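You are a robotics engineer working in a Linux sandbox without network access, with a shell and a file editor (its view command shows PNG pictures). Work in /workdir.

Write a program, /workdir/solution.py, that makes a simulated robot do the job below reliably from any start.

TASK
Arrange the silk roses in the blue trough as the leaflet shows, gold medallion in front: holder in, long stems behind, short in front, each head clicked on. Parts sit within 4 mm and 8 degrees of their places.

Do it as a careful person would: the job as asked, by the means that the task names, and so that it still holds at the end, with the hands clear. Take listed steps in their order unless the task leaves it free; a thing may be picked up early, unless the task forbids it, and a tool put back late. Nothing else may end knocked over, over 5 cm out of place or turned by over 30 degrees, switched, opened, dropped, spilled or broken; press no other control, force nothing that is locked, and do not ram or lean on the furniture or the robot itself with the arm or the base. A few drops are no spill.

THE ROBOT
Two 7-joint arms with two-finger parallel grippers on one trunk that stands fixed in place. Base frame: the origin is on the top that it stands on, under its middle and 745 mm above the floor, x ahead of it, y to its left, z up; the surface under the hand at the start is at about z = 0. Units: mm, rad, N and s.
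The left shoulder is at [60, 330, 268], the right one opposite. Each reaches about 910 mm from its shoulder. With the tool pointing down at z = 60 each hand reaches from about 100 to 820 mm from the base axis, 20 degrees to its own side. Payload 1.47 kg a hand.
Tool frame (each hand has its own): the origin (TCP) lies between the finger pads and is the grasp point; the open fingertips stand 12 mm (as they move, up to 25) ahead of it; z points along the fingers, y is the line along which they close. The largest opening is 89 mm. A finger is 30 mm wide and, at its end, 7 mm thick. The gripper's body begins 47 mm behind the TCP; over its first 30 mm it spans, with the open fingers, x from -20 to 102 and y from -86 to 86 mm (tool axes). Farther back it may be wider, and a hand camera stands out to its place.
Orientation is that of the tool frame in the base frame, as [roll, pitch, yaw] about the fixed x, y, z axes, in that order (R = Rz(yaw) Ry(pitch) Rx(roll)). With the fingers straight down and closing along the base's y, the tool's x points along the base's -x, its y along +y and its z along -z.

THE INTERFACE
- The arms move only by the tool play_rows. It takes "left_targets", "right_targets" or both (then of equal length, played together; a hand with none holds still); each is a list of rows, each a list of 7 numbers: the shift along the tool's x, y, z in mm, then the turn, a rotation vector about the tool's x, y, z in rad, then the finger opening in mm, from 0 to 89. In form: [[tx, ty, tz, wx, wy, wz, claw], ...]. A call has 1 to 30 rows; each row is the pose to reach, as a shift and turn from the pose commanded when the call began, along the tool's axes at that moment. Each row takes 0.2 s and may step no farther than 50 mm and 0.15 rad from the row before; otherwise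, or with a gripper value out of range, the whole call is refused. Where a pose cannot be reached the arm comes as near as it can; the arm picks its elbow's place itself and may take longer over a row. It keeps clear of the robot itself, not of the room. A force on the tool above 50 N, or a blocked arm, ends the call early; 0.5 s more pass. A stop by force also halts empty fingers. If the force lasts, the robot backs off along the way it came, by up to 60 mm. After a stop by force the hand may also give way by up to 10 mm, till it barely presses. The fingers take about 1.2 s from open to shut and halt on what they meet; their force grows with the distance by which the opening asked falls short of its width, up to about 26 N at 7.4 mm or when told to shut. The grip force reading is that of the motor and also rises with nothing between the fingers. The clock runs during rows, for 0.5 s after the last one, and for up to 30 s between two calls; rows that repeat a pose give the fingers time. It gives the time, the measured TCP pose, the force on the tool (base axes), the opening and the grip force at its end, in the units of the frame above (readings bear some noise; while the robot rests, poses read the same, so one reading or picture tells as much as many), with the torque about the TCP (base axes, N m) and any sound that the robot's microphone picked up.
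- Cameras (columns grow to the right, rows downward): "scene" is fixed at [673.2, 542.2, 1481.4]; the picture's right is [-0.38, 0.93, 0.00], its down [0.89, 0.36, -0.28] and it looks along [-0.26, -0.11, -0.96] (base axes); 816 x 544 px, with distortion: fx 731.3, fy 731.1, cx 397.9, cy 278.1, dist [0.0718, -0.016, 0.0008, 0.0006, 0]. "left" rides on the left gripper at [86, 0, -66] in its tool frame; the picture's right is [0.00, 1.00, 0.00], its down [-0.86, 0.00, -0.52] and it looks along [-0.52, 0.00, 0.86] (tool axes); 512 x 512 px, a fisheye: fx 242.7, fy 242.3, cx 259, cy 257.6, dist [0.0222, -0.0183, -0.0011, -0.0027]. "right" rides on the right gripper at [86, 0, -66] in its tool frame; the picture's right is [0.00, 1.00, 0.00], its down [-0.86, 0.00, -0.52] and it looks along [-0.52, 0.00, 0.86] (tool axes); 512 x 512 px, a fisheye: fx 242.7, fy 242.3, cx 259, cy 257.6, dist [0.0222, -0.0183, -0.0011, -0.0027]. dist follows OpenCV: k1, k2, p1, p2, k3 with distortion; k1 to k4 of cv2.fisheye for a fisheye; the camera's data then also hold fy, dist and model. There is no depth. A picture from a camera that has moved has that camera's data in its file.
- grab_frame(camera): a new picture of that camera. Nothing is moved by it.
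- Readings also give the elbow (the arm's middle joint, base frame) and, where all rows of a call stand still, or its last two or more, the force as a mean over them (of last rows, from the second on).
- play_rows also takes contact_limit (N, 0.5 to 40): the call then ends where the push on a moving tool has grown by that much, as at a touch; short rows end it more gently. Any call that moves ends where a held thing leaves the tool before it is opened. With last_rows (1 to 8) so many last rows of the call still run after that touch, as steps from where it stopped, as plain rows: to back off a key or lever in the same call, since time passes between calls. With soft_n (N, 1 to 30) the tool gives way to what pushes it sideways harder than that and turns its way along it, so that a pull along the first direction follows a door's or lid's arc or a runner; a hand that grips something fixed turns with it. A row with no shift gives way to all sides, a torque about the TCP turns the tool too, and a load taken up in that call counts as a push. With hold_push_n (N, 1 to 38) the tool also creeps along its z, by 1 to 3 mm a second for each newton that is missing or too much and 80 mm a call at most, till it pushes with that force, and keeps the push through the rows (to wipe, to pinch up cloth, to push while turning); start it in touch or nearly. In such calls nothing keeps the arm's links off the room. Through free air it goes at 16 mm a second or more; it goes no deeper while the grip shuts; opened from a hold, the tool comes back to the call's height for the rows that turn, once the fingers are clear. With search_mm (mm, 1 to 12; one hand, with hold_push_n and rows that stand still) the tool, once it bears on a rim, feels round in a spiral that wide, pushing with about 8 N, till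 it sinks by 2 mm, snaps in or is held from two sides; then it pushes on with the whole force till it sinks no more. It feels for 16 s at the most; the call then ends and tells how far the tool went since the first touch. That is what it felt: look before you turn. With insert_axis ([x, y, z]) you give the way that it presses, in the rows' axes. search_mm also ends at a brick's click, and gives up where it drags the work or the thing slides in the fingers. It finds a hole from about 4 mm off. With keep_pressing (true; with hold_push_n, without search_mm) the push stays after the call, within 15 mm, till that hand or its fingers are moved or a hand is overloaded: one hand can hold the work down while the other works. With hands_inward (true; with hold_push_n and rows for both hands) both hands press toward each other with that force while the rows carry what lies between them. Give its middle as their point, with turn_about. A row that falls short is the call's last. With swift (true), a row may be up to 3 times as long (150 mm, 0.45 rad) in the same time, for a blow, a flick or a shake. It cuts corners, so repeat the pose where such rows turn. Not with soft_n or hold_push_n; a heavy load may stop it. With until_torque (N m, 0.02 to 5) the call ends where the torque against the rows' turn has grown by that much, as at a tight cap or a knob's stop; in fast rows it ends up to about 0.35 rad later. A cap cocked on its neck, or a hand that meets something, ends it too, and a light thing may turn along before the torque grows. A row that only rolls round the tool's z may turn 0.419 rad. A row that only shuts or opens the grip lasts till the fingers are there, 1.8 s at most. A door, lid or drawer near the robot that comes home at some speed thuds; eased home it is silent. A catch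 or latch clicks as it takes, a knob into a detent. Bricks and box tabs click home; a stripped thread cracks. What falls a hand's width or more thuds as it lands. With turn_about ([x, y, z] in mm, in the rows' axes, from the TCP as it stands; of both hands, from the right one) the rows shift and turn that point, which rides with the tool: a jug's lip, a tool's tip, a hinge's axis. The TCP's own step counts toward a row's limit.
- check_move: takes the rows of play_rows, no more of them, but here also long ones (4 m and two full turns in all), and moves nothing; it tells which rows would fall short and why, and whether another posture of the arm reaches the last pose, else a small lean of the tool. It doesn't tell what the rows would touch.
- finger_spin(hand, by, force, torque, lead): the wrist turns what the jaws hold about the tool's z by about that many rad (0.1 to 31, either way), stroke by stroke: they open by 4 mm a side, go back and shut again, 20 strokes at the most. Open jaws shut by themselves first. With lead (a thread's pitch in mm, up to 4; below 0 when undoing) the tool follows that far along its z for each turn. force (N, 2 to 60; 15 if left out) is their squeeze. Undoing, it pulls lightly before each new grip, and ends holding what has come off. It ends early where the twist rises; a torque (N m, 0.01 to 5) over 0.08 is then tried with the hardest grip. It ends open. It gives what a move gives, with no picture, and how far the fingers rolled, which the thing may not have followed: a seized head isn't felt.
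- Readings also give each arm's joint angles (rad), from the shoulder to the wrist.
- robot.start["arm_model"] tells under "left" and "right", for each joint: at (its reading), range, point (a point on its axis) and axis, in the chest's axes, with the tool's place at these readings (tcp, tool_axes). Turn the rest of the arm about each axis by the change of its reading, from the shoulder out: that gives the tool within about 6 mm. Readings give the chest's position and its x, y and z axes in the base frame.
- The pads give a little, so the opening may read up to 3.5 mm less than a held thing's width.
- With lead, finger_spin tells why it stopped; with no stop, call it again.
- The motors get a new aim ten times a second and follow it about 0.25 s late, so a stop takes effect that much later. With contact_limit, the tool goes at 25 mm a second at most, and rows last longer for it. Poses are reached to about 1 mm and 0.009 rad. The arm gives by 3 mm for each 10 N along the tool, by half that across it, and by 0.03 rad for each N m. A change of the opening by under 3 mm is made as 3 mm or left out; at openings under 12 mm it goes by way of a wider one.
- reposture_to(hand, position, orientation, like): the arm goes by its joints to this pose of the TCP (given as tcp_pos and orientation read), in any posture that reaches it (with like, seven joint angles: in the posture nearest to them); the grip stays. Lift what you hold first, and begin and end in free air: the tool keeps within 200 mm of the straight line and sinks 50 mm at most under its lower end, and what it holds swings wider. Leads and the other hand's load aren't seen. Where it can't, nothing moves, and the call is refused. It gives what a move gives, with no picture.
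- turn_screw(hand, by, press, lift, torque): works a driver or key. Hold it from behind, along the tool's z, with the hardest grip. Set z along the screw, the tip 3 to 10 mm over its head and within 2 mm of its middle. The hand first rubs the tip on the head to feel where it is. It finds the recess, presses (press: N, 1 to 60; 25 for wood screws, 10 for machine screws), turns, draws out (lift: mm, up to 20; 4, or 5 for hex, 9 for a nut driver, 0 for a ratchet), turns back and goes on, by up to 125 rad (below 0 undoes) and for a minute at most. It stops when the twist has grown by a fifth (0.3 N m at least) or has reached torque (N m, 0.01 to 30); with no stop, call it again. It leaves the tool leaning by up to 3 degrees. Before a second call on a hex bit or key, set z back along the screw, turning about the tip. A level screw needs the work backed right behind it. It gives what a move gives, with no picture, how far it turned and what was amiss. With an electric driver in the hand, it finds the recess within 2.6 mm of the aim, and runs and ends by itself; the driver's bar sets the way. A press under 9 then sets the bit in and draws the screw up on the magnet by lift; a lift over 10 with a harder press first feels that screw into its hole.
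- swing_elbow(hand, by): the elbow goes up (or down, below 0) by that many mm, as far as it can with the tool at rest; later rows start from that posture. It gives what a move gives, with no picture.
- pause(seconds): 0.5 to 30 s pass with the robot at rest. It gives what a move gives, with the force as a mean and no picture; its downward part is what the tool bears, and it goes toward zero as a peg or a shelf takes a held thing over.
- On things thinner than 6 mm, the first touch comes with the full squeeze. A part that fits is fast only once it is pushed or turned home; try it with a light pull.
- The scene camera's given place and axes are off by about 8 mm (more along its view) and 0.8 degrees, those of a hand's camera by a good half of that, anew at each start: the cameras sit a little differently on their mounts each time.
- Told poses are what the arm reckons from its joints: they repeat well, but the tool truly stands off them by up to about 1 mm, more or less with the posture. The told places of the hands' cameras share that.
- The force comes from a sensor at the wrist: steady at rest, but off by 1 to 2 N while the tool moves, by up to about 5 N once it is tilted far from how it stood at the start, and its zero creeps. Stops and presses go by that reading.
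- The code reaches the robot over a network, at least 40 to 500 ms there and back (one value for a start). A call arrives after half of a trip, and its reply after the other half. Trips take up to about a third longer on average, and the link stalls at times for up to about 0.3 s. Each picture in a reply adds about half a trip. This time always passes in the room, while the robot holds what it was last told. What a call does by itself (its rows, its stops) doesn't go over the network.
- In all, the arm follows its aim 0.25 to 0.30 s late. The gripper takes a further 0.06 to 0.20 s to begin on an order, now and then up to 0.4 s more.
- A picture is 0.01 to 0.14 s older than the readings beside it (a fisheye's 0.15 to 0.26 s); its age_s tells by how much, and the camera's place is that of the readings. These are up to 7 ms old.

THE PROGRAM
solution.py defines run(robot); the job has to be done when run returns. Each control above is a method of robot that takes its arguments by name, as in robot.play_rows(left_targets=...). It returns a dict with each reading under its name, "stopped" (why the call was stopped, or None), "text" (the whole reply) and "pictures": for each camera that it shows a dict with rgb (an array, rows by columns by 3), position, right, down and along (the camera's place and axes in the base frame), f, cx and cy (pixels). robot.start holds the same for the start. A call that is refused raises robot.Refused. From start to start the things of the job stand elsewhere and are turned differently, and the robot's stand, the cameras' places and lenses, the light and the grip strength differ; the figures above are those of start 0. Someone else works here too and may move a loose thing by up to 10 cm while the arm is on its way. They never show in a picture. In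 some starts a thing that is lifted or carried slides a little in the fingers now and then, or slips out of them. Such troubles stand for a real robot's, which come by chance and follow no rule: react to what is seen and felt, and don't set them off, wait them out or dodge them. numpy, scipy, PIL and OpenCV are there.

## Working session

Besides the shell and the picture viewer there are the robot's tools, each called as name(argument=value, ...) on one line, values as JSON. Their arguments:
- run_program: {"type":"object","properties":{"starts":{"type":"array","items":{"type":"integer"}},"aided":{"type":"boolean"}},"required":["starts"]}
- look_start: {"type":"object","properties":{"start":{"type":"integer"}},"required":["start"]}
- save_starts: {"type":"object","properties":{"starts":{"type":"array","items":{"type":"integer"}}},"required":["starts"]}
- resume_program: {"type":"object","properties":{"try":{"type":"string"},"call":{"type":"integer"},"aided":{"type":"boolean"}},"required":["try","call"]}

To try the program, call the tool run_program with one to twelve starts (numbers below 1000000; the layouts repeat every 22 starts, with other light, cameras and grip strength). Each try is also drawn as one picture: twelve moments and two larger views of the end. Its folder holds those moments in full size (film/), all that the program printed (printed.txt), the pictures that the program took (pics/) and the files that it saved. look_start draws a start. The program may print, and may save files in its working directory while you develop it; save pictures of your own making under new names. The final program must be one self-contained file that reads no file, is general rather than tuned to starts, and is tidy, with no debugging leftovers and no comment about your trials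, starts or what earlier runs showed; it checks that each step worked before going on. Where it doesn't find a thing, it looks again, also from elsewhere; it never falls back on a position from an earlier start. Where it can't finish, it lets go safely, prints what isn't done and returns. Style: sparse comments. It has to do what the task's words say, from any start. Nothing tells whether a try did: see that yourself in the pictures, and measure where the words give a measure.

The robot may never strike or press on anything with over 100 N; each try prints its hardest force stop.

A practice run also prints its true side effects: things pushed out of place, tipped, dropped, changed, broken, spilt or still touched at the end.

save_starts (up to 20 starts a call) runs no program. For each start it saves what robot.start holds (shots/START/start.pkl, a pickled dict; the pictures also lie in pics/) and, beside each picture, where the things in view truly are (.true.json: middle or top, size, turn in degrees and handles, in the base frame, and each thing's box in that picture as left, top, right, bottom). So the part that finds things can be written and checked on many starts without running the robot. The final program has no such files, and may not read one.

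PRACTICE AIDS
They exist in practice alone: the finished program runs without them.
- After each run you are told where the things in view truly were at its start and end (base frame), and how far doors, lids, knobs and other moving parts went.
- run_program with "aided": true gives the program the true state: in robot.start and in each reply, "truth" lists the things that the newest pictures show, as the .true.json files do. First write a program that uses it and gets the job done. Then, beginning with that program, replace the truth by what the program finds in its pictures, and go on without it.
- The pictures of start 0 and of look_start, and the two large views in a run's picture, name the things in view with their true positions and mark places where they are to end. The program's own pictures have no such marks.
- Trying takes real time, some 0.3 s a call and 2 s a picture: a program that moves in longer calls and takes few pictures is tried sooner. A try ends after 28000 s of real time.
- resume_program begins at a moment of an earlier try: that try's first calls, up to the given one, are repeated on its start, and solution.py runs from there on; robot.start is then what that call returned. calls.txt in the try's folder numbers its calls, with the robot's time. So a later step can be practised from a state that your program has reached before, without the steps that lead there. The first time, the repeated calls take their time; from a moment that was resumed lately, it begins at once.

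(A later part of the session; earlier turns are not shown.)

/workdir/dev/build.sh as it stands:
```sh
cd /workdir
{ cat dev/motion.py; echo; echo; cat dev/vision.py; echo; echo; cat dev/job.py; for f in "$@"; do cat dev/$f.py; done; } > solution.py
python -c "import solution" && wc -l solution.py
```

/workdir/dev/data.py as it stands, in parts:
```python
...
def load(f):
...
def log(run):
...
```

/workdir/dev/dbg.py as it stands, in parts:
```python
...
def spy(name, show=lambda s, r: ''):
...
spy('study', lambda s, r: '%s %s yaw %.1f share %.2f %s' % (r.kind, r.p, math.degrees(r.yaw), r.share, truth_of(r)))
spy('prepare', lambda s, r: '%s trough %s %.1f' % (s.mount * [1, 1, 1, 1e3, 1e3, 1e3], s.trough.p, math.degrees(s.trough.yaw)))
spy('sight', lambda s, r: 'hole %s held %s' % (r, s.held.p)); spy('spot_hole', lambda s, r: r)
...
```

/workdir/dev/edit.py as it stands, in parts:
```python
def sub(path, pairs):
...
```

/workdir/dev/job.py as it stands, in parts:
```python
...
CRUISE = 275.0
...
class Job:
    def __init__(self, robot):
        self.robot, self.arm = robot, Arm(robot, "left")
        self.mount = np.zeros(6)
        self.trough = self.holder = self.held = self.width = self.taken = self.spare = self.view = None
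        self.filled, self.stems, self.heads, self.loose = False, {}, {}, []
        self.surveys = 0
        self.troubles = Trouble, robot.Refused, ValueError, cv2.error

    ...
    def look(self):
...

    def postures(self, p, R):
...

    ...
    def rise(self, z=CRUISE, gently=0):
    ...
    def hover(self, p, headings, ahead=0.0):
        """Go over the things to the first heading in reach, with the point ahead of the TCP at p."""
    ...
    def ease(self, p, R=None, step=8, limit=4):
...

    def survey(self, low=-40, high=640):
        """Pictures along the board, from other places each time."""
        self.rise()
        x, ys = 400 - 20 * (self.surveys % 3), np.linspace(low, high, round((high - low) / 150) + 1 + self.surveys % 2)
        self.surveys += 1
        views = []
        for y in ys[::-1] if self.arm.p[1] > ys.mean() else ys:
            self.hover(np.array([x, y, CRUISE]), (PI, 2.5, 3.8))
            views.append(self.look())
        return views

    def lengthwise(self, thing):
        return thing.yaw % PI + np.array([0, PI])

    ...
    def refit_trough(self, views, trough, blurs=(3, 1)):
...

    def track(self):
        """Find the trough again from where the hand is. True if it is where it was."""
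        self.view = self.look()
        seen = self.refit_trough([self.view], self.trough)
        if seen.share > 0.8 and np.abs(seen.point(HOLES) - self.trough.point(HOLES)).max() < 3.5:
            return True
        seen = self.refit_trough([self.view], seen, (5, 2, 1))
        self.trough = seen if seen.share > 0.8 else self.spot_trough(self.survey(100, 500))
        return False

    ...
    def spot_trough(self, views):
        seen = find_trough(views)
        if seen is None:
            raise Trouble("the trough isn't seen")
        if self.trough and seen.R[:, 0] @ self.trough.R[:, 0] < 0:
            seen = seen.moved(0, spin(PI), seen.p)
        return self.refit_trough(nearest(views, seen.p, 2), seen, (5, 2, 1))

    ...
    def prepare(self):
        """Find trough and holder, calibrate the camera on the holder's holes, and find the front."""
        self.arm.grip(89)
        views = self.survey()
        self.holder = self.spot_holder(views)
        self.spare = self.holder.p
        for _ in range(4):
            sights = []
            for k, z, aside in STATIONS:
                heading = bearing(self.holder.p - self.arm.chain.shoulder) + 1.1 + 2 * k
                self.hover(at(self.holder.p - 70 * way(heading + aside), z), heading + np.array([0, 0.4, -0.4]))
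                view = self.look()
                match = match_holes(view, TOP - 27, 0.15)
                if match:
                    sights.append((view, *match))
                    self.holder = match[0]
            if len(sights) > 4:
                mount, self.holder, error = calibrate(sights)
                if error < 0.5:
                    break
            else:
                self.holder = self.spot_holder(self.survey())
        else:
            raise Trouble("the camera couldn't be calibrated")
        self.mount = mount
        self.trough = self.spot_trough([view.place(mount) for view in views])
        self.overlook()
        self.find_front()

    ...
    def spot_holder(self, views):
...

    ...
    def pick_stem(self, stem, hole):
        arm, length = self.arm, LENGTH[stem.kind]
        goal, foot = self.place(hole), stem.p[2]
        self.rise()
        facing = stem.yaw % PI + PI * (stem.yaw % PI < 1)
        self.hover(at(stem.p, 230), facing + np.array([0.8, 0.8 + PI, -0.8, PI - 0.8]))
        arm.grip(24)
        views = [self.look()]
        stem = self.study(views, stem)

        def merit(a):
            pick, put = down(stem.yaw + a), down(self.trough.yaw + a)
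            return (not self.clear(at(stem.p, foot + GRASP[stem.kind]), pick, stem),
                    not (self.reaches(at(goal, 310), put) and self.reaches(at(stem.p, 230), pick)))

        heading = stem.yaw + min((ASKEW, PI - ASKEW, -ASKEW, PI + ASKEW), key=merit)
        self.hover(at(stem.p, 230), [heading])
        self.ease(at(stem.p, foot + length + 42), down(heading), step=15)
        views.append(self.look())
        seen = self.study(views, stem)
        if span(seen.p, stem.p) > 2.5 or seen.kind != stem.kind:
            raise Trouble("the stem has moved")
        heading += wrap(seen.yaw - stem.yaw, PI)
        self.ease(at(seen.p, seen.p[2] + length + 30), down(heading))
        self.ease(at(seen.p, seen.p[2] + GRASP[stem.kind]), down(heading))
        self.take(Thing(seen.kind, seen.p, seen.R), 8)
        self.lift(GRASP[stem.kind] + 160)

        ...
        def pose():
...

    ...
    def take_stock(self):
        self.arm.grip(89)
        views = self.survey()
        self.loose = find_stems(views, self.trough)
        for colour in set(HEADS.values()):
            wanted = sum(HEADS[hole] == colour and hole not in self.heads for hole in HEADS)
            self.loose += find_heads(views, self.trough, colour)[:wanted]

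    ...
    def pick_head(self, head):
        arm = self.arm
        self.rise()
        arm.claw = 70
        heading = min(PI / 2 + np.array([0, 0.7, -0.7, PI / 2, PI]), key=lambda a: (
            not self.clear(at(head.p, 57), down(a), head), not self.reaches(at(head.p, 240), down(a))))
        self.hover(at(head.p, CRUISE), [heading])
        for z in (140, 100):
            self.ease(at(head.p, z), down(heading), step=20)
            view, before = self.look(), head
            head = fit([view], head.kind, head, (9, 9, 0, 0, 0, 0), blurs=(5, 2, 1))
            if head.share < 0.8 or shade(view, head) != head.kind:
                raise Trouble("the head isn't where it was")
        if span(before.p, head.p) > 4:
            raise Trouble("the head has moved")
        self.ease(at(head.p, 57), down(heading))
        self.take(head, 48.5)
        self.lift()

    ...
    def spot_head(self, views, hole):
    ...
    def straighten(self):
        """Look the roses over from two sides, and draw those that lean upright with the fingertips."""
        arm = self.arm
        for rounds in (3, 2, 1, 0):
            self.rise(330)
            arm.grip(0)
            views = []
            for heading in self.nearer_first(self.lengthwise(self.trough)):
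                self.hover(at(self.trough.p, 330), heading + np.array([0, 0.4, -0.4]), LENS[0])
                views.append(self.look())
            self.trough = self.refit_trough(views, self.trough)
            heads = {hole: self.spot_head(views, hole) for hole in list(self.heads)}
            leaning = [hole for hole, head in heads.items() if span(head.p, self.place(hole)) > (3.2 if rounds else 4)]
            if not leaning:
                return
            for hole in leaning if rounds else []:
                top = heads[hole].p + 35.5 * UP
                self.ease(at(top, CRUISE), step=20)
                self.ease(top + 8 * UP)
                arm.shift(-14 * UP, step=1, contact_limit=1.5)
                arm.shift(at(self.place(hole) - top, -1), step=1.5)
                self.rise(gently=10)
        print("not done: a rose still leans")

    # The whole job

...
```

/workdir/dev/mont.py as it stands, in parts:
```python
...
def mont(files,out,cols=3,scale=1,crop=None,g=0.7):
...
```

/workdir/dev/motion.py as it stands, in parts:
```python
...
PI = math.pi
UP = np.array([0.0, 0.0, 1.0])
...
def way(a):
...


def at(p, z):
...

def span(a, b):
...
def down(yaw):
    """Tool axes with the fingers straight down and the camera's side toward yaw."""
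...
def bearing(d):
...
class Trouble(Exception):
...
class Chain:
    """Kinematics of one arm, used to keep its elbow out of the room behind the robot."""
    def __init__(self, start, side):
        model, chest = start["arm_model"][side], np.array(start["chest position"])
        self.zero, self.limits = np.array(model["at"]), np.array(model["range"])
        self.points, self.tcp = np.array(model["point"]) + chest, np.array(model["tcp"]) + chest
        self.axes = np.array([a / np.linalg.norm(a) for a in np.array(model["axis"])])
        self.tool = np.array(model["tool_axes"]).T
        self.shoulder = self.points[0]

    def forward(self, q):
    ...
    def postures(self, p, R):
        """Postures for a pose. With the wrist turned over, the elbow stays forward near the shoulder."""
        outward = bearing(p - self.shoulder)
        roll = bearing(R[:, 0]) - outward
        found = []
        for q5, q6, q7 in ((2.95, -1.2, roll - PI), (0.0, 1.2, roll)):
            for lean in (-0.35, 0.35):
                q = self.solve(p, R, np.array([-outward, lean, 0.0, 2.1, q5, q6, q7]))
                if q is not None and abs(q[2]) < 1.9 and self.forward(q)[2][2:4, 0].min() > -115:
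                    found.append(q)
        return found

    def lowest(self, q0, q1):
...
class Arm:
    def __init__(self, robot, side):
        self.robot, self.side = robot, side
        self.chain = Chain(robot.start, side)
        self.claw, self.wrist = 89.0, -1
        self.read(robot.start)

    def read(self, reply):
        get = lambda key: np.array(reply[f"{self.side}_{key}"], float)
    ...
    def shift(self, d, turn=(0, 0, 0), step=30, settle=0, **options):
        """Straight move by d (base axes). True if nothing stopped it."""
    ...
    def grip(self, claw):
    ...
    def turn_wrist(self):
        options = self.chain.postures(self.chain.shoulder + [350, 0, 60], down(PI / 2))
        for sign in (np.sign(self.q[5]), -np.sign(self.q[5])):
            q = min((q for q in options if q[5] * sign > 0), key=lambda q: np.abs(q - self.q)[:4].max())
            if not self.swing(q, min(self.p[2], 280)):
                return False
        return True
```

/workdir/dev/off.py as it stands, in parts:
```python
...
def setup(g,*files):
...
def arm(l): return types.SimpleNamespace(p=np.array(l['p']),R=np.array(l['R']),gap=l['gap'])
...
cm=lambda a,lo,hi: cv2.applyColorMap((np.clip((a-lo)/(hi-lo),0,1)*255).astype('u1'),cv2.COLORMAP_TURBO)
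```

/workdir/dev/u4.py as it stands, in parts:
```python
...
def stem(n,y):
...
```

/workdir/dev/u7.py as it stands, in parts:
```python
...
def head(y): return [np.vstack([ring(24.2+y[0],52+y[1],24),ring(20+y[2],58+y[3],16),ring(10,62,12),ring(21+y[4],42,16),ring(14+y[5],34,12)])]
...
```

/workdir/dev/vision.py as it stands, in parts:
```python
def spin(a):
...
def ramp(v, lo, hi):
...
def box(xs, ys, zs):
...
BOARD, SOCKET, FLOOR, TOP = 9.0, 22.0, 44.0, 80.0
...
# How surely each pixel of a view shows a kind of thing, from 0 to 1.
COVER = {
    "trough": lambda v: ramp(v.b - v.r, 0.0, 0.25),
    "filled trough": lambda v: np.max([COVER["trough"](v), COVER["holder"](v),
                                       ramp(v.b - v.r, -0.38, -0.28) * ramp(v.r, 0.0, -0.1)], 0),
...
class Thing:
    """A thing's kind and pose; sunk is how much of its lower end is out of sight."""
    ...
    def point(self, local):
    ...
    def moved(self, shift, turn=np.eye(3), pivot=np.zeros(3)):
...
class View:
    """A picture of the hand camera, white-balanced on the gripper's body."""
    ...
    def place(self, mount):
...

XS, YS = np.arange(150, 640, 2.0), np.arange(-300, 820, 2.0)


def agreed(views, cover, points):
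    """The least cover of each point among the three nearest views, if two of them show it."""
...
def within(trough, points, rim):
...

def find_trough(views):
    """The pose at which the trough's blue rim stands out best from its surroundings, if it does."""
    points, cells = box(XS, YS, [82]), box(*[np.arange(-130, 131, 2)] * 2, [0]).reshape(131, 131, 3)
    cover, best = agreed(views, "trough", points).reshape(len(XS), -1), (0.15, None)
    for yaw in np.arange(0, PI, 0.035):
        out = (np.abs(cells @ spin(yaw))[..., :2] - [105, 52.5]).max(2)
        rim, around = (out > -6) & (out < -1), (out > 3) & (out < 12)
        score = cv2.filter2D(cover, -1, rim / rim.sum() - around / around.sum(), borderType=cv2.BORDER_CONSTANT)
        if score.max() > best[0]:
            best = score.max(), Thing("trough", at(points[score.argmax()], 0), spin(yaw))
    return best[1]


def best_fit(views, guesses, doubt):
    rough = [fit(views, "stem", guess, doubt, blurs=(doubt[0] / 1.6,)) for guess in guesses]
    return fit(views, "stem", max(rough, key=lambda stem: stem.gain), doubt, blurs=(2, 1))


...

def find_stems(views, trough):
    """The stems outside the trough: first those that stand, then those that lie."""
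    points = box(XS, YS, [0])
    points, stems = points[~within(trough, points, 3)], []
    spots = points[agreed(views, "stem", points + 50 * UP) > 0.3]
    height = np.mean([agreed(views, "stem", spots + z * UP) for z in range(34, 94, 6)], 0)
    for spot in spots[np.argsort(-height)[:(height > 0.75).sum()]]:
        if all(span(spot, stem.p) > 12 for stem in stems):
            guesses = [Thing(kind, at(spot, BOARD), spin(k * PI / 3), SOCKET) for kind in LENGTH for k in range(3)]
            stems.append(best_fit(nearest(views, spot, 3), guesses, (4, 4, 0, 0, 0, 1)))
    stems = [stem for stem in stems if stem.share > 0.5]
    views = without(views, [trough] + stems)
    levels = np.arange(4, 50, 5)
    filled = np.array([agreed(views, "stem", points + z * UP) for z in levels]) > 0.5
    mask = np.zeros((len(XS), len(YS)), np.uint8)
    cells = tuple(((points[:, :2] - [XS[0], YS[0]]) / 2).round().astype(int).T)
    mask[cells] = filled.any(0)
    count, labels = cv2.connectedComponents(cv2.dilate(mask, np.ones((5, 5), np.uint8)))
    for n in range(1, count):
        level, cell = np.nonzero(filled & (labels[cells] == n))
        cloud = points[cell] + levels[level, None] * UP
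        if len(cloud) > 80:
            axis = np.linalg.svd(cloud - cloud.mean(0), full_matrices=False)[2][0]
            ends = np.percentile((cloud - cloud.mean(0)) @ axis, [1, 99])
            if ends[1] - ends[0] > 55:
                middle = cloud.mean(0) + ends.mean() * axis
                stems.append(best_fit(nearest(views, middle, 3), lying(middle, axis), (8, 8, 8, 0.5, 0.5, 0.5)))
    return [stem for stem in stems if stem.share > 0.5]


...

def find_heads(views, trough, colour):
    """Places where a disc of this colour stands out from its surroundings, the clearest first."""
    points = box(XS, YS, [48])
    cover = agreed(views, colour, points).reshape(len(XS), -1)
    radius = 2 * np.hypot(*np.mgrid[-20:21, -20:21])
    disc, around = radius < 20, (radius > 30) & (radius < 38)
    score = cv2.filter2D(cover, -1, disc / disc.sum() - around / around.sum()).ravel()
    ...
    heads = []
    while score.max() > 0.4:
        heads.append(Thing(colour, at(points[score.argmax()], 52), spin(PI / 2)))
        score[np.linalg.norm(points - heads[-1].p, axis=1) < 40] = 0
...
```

View /workdir/v/a.png

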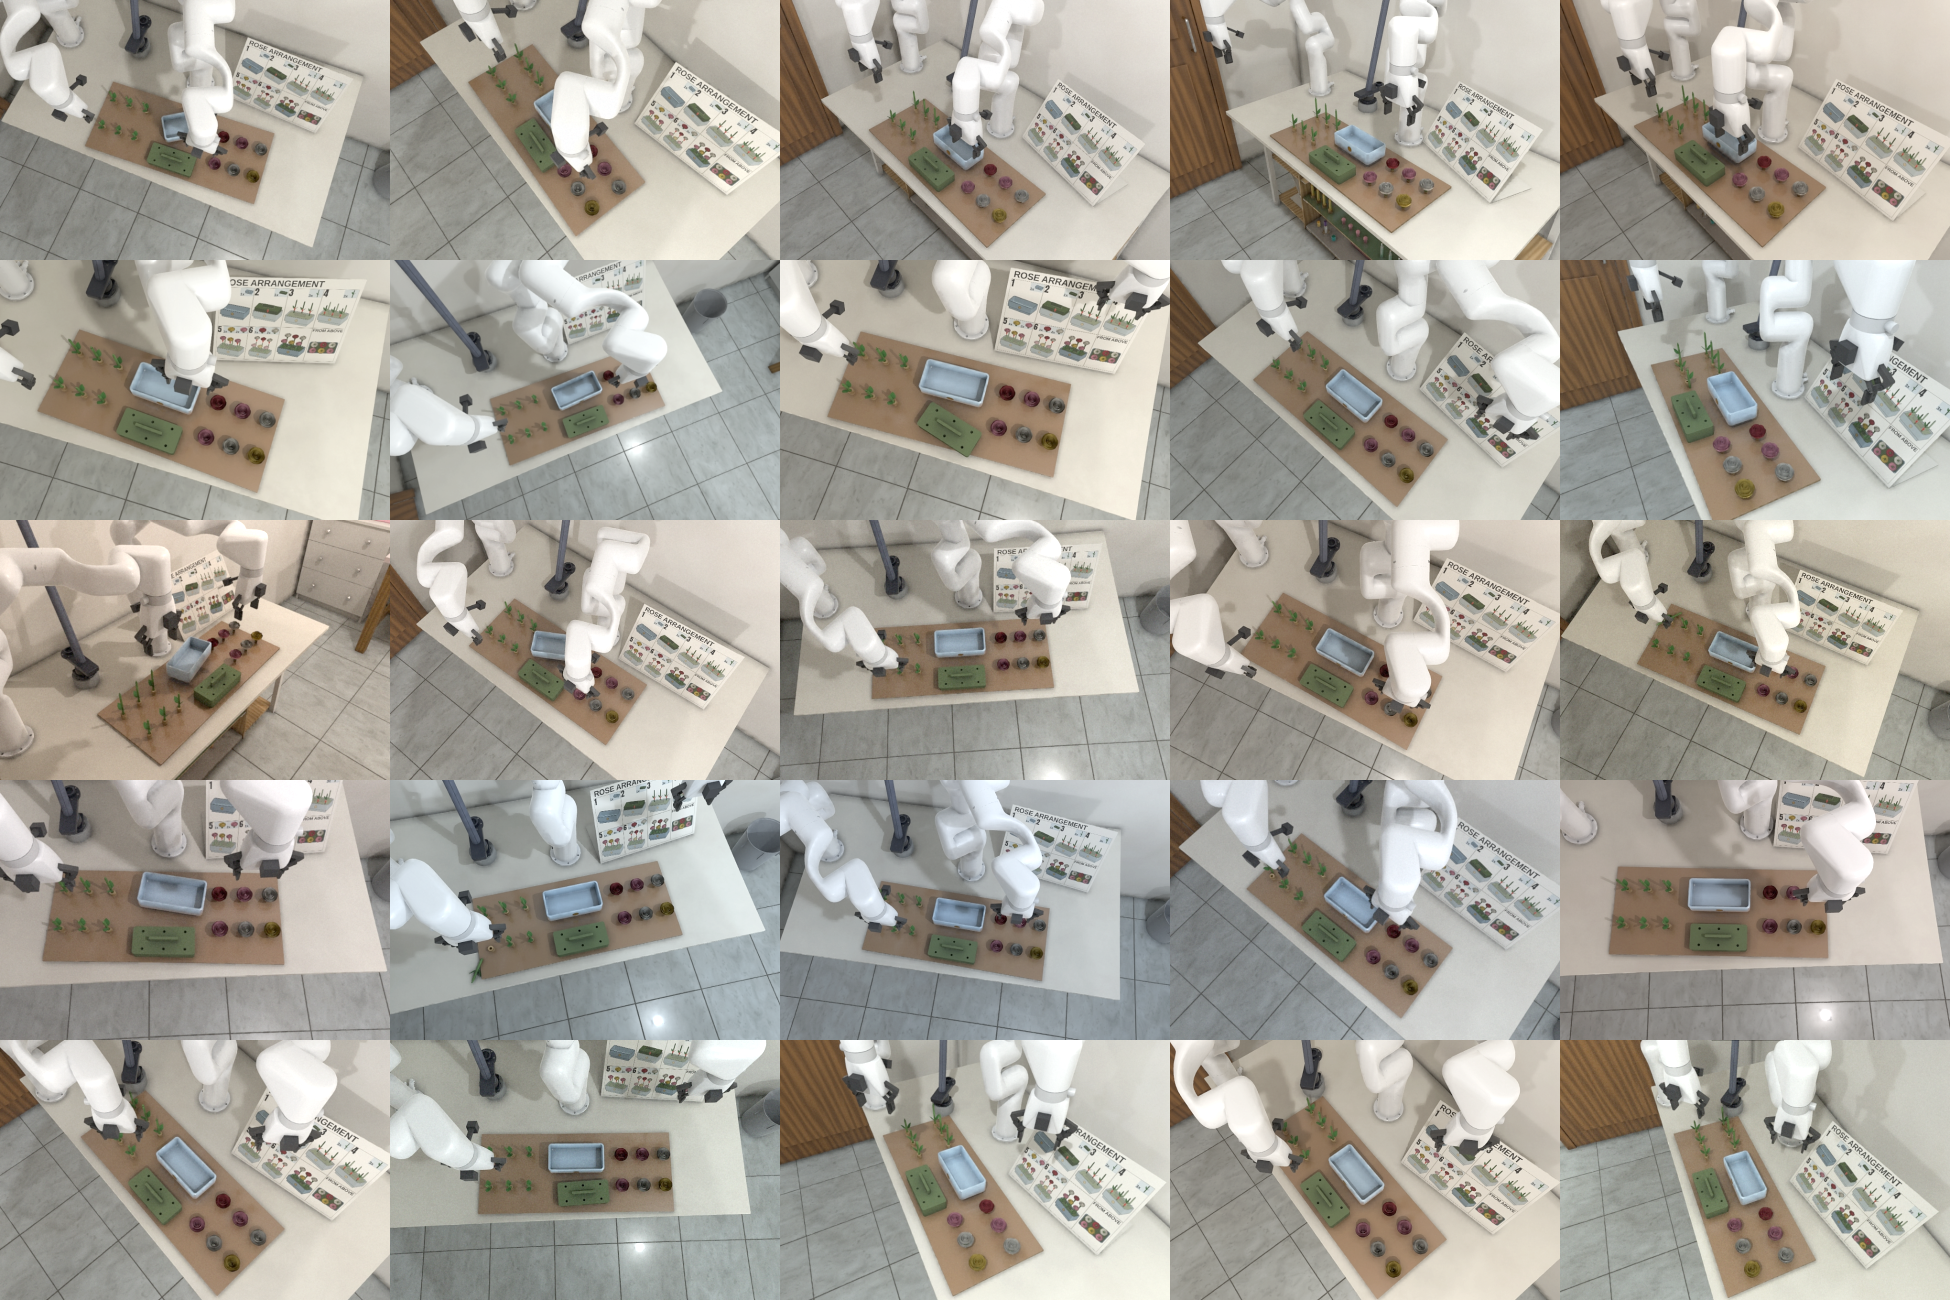

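```bash
cd /workdir/dev; cat edit.py; cp job.py job_v1.bak; cp vision.py vision_v1.bak; cp motion.py motion_v1.bak; cat > x4.py <<'E'
from edit import sub
sub('motion.py',[
('''        self.shoulder = self.points[0]
''','''        self.shoulder, self.ahead = self.points[0], way(0)
'''),
('''        outward = bearing(p - self.shoulder)
        roll = bearing(R[:, 0]) - outward
''','''        if span(p + 90 * R[:, 0], (0, 0)) < 110:
            return []
        outward = bearing(p - self.shoulder)
        roll = bearing(R[:, 0]) - outward
'''),
('''        """Postures for a pose. With the wrist turned over, the elbow stays forward near the shoulder."""''',
'''        """Postures for a pose that keep the camera off the trunk and the elbow forward."""'''),
('''                if q is not None and abs(q[2]) < 1.9 and self.forward(q)[2][2:4, 0].min() > -115:
                    found.append(q)
        return found
''','''                if q is not None and abs(q[2]) < 1.9:
                    found.append(q)
        return [q for q in found if ((self.forward(q)[2][2:4] - self.shoulder) @ self.ahead).min() > -175]
'''),
('''        self.claw, self.wrist = 89.0, -1
        self.read(robot.start)
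''','''        self.read(robot.start)
        self.claw, self.wrist = 89.0, np.sign(self.q[5])
'''),
('''        options = self.chain.postures(self.chain.shoulder + [350, 0, 60], down(PI / 2))
''','''        """Turn the wrist over, in the free air ahead. Turned over, it lets the elbow stay farther forward."""
        chain = self.chain
        options = chain.postures(chain.shoulder + 350 * chain.ahead + 60 * UP, down(bearing(chain.ahead) + PI / 2))
'''),
])
sub('vision.py',[
('''COVER = {
''','''COVER = {
    "board": lambda v: ramp(v.r - v.b, 0.25, 0.4),
'''),
('''XS, YS = np.arange(150, 640, 2.0), np.arange(-300, 820, 2.0)
''','''class Grid:
    """Level points in rows and columns, round the middle of a frame and along its axes."""

    def __init__(self, frame, length, width, step):
        xs, ys = np.arange(-length / 2, length / 2, step), np.arange(-width / 2, width / 2, step)
        self.R, self.step, self.shape = frame.R, step, (len(xs), len(ys))
        self.points = frame.point(box(xs, ys, [0]))
'''),
(('def find_trough(views):','def best_fit('),'''def find_outline(views, grid, kind, size):
    """The pose at which the rim of a box of this size stands out best from its surroundings, if it does."""
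    cover, best = agreed(views, kind, grid.points + size[2] * UP).reshape(grid.shape), (0.15, None)
    cells = box(*[np.arange(-65, 66)] * 2, [0]).reshape(131, 131, 3)
    for yaw in np.arange(0, PI, 0.035):
        out = (np.abs(cells @ spin(yaw)) - np.array(size) / 2 / grid.step)[..., :2].max(2)
        rim, around = (out > -3) & (out < -0.5), (out > 1.5) & (out < 6)
        score = cv2.filter2D(cover, -1, rim / rim.sum() - around / around.sum(), borderType=cv2.BORDER_CONSTANT)
        if score.max() > best[0]:
            best = score.max(), Thing(kind, grid.points[score.argmax()], grid.R @ spin(yaw))
    return best[1]


'''),
('''def find_stems(views, trough):''','''def find_stems(views, grid, trough):'''),
('''    points = box(XS, YS, [0])
    points, stems = points[~within(trough, points, 3)], []
''','''    outside = ~within(trough, grid.points, 3)
    points, stems = grid.points[outside], []
'''),
('''    mask = np.zeros((len(XS), len(YS)), np.uint8)
    cells = tuple(((points[:, :2] - [XS[0], YS[0]]) / 2).round().astype(int).T)
''','''    mask, cells = np.zeros(grid.shape, np.uint8), np.nonzero(outside.reshape(grid.shape))
'''),
('''def find_heads(views, trough, colour):''','''def find_heads(views, grid, trough, colour):'''),
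('''    points = box(XS, YS, [48])
    cover = agreed(views, colour, points).reshape(len(XS), -1)
    radius = 2 * np.hypot(*np.mgrid[-20:21, -20:21])
''','''    points = grid.points + 48 * UP
    cover = agreed(views, colour, points).reshape(grid.shape)
    radius = grid.step * np.hypot(*np.mgrid[-20:21, -20:21])
'''),
('''at(points[score.argmax()], 52), spin(PI / 2)))''','''at(points[score.argmax()], 52), grid.R))'''),
])
sub('job.py',[
('''        self.trough = self.holder = self.held = self.width = self.taken = self.spare = self.view = None
''','''        self.board = self.grid = self.trough = self.holder = self.spare = self.view = None
        self.held = self.width = self.taken = None
'''),
(('    def survey(self, low','    def lengthwise('),'''    def spot_board(self):
        """Find the work board from high up. Its y axis points back toward the arm."""
        chain, views = self.arm.chain, []
        self.rise(360)
        self.surveys += 1
        for turn in (0.3, -0.2, -0.7):
            self.hover(at(chain.shoulder + (300 + 30 * self.surveys) * way(turn), 360), (PI, 2.5, 3.8))
            views.append(self.look())
        grid = Grid(Thing("table", at(chain.shoulder + 300 * way(0), 0)), 1400, 1600, 8)
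        board = find_outline(views, grid, "board", (760, 320, BOARD))
        if board is None:
            raise Trouble("the board isn't seen")
        self.board = board.moved(0, spin(PI * (board.R[:, 1] @ (board.p - chain.shoulder) > 0)), board.p)
        self.grid, chain.ahead = Grid(self.board, 1000, 420, 2), -self.board.R[:, 1]

    def survey(self, reach=340):
        """Pictures along the board, from other places each time."""
        self.rise()
        self.surveys += 1
        places = self.board.point(box(np.linspace(-reach, reach, round(reach / 75) + 1 + self.surveys % 2),
                                      [20 * ((self.surveys + 1) % 3) - 50], [CRUISE]))
        views = []
        for p in sorted(places, key=lambda p: span(p, max(places, key=lambda p: -span(p, self.arm.p)))):
            self.hover(p, self.board.yaw + PI / 2 + np.array([0, -0.65, 0.65]))
            views.append(self.look())
        return views

'''),
('''self.spot_trough(self.survey(100, 500))''','''self.spot_trough(self.survey(200))'''),
('''        seen = find_trough(views)
''','''        seen = find_outline(views, self.grid, "trough", (210, 105, 82))
'''),
('''        self.arm.grip(89)
        views = self.survey()
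        self.holder = self.spot_holder(views)
''','''        self.arm.grip(89)
        self.spot_board()
        self.arm.wrist = -1
        views = self.survey()
        self.holder = self.spot_holder(views)
'''),
('''        facing = stem.yaw % PI + PI * (stem.yaw % PI < 1)
''','''        facing = stem.yaw + PI * (way(stem.yaw) @ way(self.board.yaw + 1) < 0)
'''),
('''find_stems(views, self.trough)''','''find_stems(views, self.grid, self.trough)'''),
('''find_heads(views, self.trough, colour)''','''find_heads(views, self.grid, self.trough, colour)'''),
('''min(PI / 2 + np.array([0, 0.7''','''min(head.yaw + np.array([0, 0.7'''),
(('''            self.trough = self.refit_trough(views, self.trough)
            heads =''','''        print("not done: a rose still leans")'''),'''            heads = {hole: self.spot_head(views, hole) for hole in list(self.heads)}
            offsets = {hole: at(head.p - self.place(hole), 0) for hole, head in heads.items()}
            common = np.clip(np.median([np.zeros(3), *offsets.values()], 0), -1.5, 1.5)
            leaning = [hole for hole in heads if span(offsets[hole], common) > (3.2 if rounds else 4)]
            if not leaning:
                return
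            for hole in leaning if rounds else []:
                top = heads[hole].p + 35.5 * UP
                self.ease(at(top, CRUISE), step=20)
                self.ease(top + 8 * UP)
                arm.shift(-14 * UP, step=1, contact_limit=1.5)
                arm.shift(common - offsets[hole] - UP, step=1.5)
                self.rise(gently=10)
'''),
])
sub('job.py',[('''        places = self.board.point(box(np.linspace(-reach, reach, round(reach / 75) + 1 + self.surveys % 2),
                                      [20 * ((self.surveys + 1) % 3) - 50], [CRUISE]))
        views = []
        for p in sorted(places, key=lambda p: span(p, max(places, key=lambda p: -span(p, self.arm.p)))):
            self.hover(p, self.board.yaw + PI / 2 + np.array([0, -0.65, 0.65]))
''','''        xs, y = np.linspace(-reach, reach, round(reach / 75) + 1 + self.surveys % 2), 20 * ((self.surveys + 1) % 3) - 50
        views = []
        for x in xs[::-1] if (self.arm.p - self.board.p) @ self.board.R[:, 0] > 0 else xs:
            self.hover(self.board.point([x, y, CRUISE]), self.board.yaw + PI / 2 + np.array([0, -0.65, 0.65]))
''')])
sub('dbg.py',[("spy('prepare',","spy('spot_board', lambda s, r: '%s %.1f %s' % (s.board.p, math.degrees(s.board.yaw), [(t['centre'], t['yaw']) for t in STATE['truth'] if 'board' in t['name']]))\nspy('prepare',")])
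E
python x4.py; cd ..; sh dev/build.sh dbg; cat > dev/x5.py <<'E'
from off import *
setup(globals(),'motion','vision')
st=pickle.load(open('shots/20/start.pkl','rb'))
c=Chain(st,'left')
for k in (1,2,3,4):
  for t in (0.3,-0.2,-0.7):
    p=at(c.shoulder+(300+30*k)*way(t),360)
    print(k,t,p,[ (np.sign(q[5]),(c.forward(q)[2][2:4]-c.shoulder)[:,:2].round().tolist()) for q in c.postures(p,down(PI))])
L=log('037_start319'); l=L[0]; v=View(load(l['file']),arm(l),np.zeros(6))
ims=[]
for r in ('037_start319','037_start330','037_start337','037_start323','035_start205','035_start208'):
    l=log(r)[2]; v=View(load(l['file']),arm(l),np.zeros(6)); ims.append(cm(v.r-v.b,0,0.8))
mont(ims,'v/a.png',3,g=0)
E
python dev/x5.py
```

```text
def sub(path, pairs):
    s=open(path).read()
    for a,b in pairs:
        if isinstance(a,tuple):
            i=s.index(a[0]); j=s.index(a[1],i); s=s[:i]+b+s[j:]
        else:
            assert s.count(a)==1,(a,s.count(a)); s=s.replace(a,b)
    open(path,'w').write(s)
1307 solution.py
1 0.3 [375.36 427.42 360.  ] [(np.float64(-1.0), [[-6.0, 55.0], [46.0, 60.0]]), (np.float64(-1.0), [[-6.0, 55.0], [46.0, 60.0]]), (np.float64(1.0), [[-133.0, -41.0], [-88.0, -27.0]]), (np.float64(1.0), [[-133.0, -41.0], [-88.0, -27.0]])]
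1 -0.2 [383.52 264.34 360.  ] [(np.float64(-1.0), [[21.0, 51.0], [70.0, 31.0]]), (np.float64(-1.0), [[21.0, 51.0], [70.0, 31.0]])]
1 -0.7 [312.5  117.31 360.  ] [(np.float64(-1.0), [[43.0, 35.0], [76.0, -6.0]]), (np.float64(-1.0), [[43.0, 35.0], [76.0, -6.0]]), (np.float64(1.0), [[-106.0, 89.0], [-71.0, 60.0]]), (np.float64(1.0), [[-106.0, 89.0], [-71.0, 60.0]])]
2 0.3 [404.02 436.29 360.  ] [(np.float64(-1.0), [[25.0, 59.0], [77.0, 63.0]]), (np.float64(1.0), [[-107.0, -33.0], [-61.0, -19.0]]), (np.float64(1.0), [[-107.0, -33.0], [-61.0, -19.0]])]
2 -0.2 [412.92 258.38 360.  ] [(np.float64(-1.0), [[50.0, 39.0], [98.0, 19.0]])]
2 -0.7 [335.44  97.98 360.  ] [(np.float64(-1.0), [[63.0, 11.0], [95.0, -31.0]]), (np.float64(1.0), [[-86.0, 72.0], [-49.0, 41.0]]), (np.float64(1.0), [[-86.0, 72.0], [-49.0, 41.0]])]
3 0.3 [432.68 445.15 360.  ] [(np.float64(-1.0), [[58.0, 62.0], [109.0, 67.0]]), (np.float64(1.0), [[-81.0, -25.0], [-33.0, -10.0]]), (np.float64(1.0), [[-81.0, -25.0], [-33.0, -10.0]])]
3 -0.2 [442.33 252.42 360.  ] [(np.float64(-1.0), [[81.0, 27.0], [128.0, 6.0]])]
3 -0.7 [358.39  78.66 360.  ] [(np.float64(-1.0), [[84.0, -15.0], [115.0, -56.0]]), (np.float64(1.0), [[-65.0, 55.0], [-26.0, 22.0]]), (np.float64(1.0), [[-65.0, 55.0], [-26.0, 22.0]])]
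4 0.3 [461.34 454.02 360.  ] [(np.float64(-1.0), [[93.0, 66.0], [143.0, 70.0]]), (np.float64(1.0), [[-54.0, -17.0], [-4.0, -1.0]]), (np.float64(1.0), [[-54.0, -17.0], [-4.0, -1.0]])]
4 -0.2 [471.73 246.46 360.  ] [(np.float64(-1.0), [[114.0, 14.0], [159.0, -7.0]])]
4 -0.7 [381.33  59.33 360.  ] [(np.float64(-1.0), [[106.0, -43.0], [136.0, -82.0]]), (np.float64(1.0), [[-43.0, 36.0], [-4.0, 3.0]]), (np.float64(1.0), [[-43.0, 36.0], [-4.0, 3.0]])]
```

View /workdir/v/a.png

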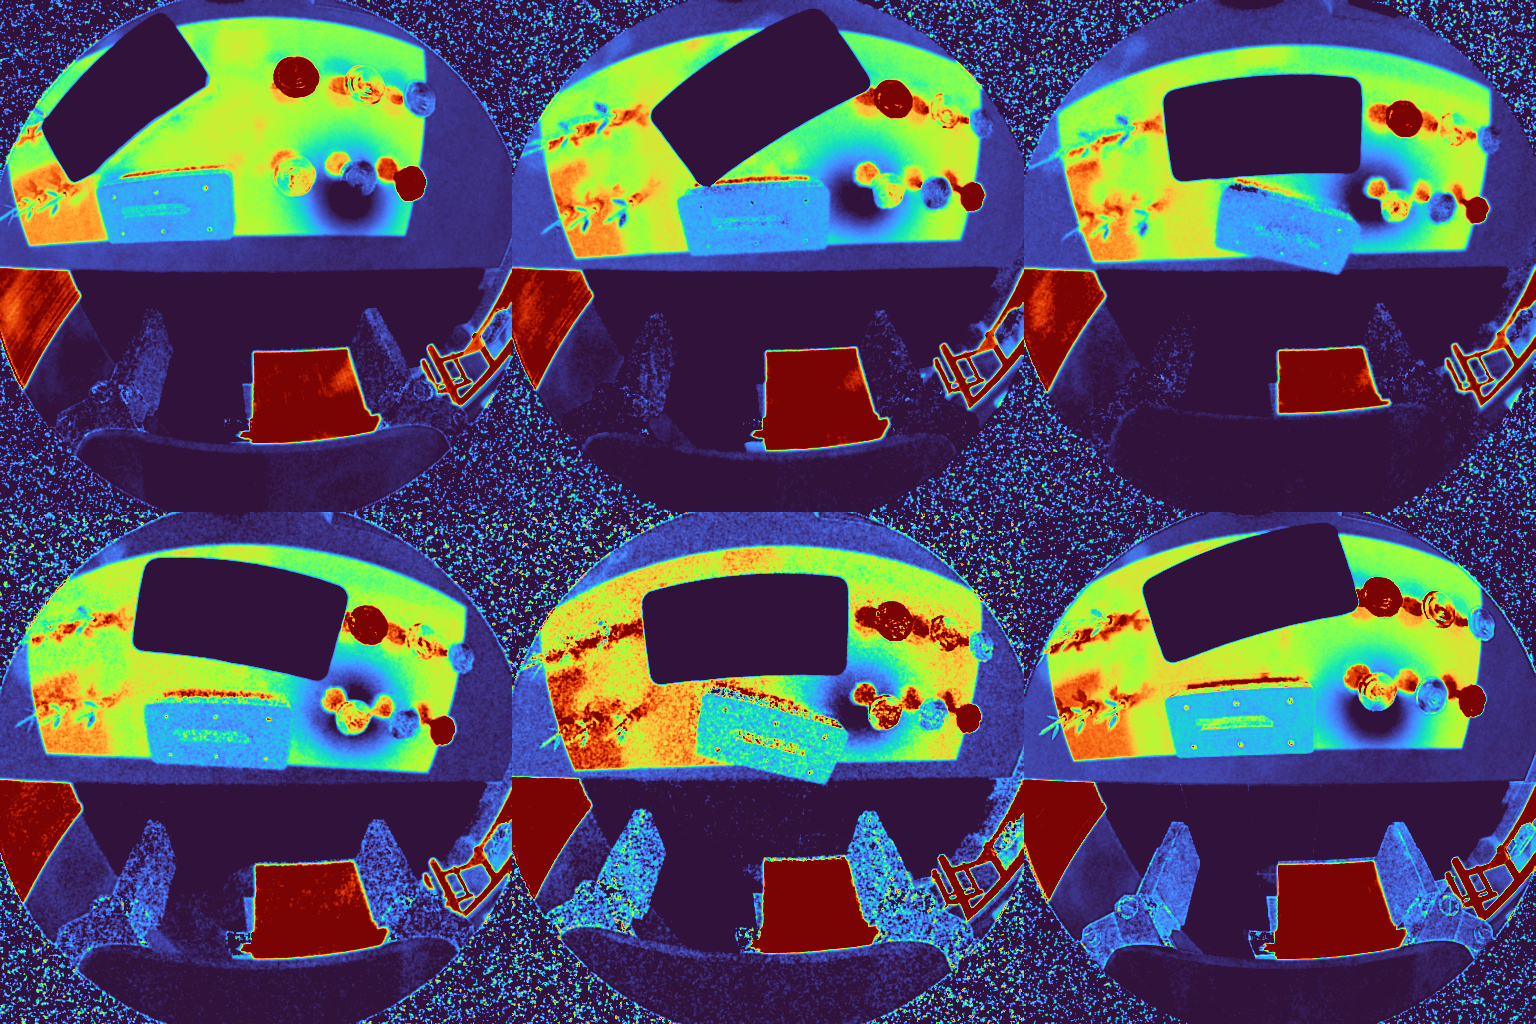

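```bash
cd /workdir; sed -i 's/ramp(v.r - v.b, 0.25, 0.4)/ramp(v.r - v.b, 0.15, 0.3)/' dev/vision.py; sh dev/build.sh dbg; awk 'length>120' dev/motion.py dev/vision.py dev/job.py
```

```text
1307 solution.py
```

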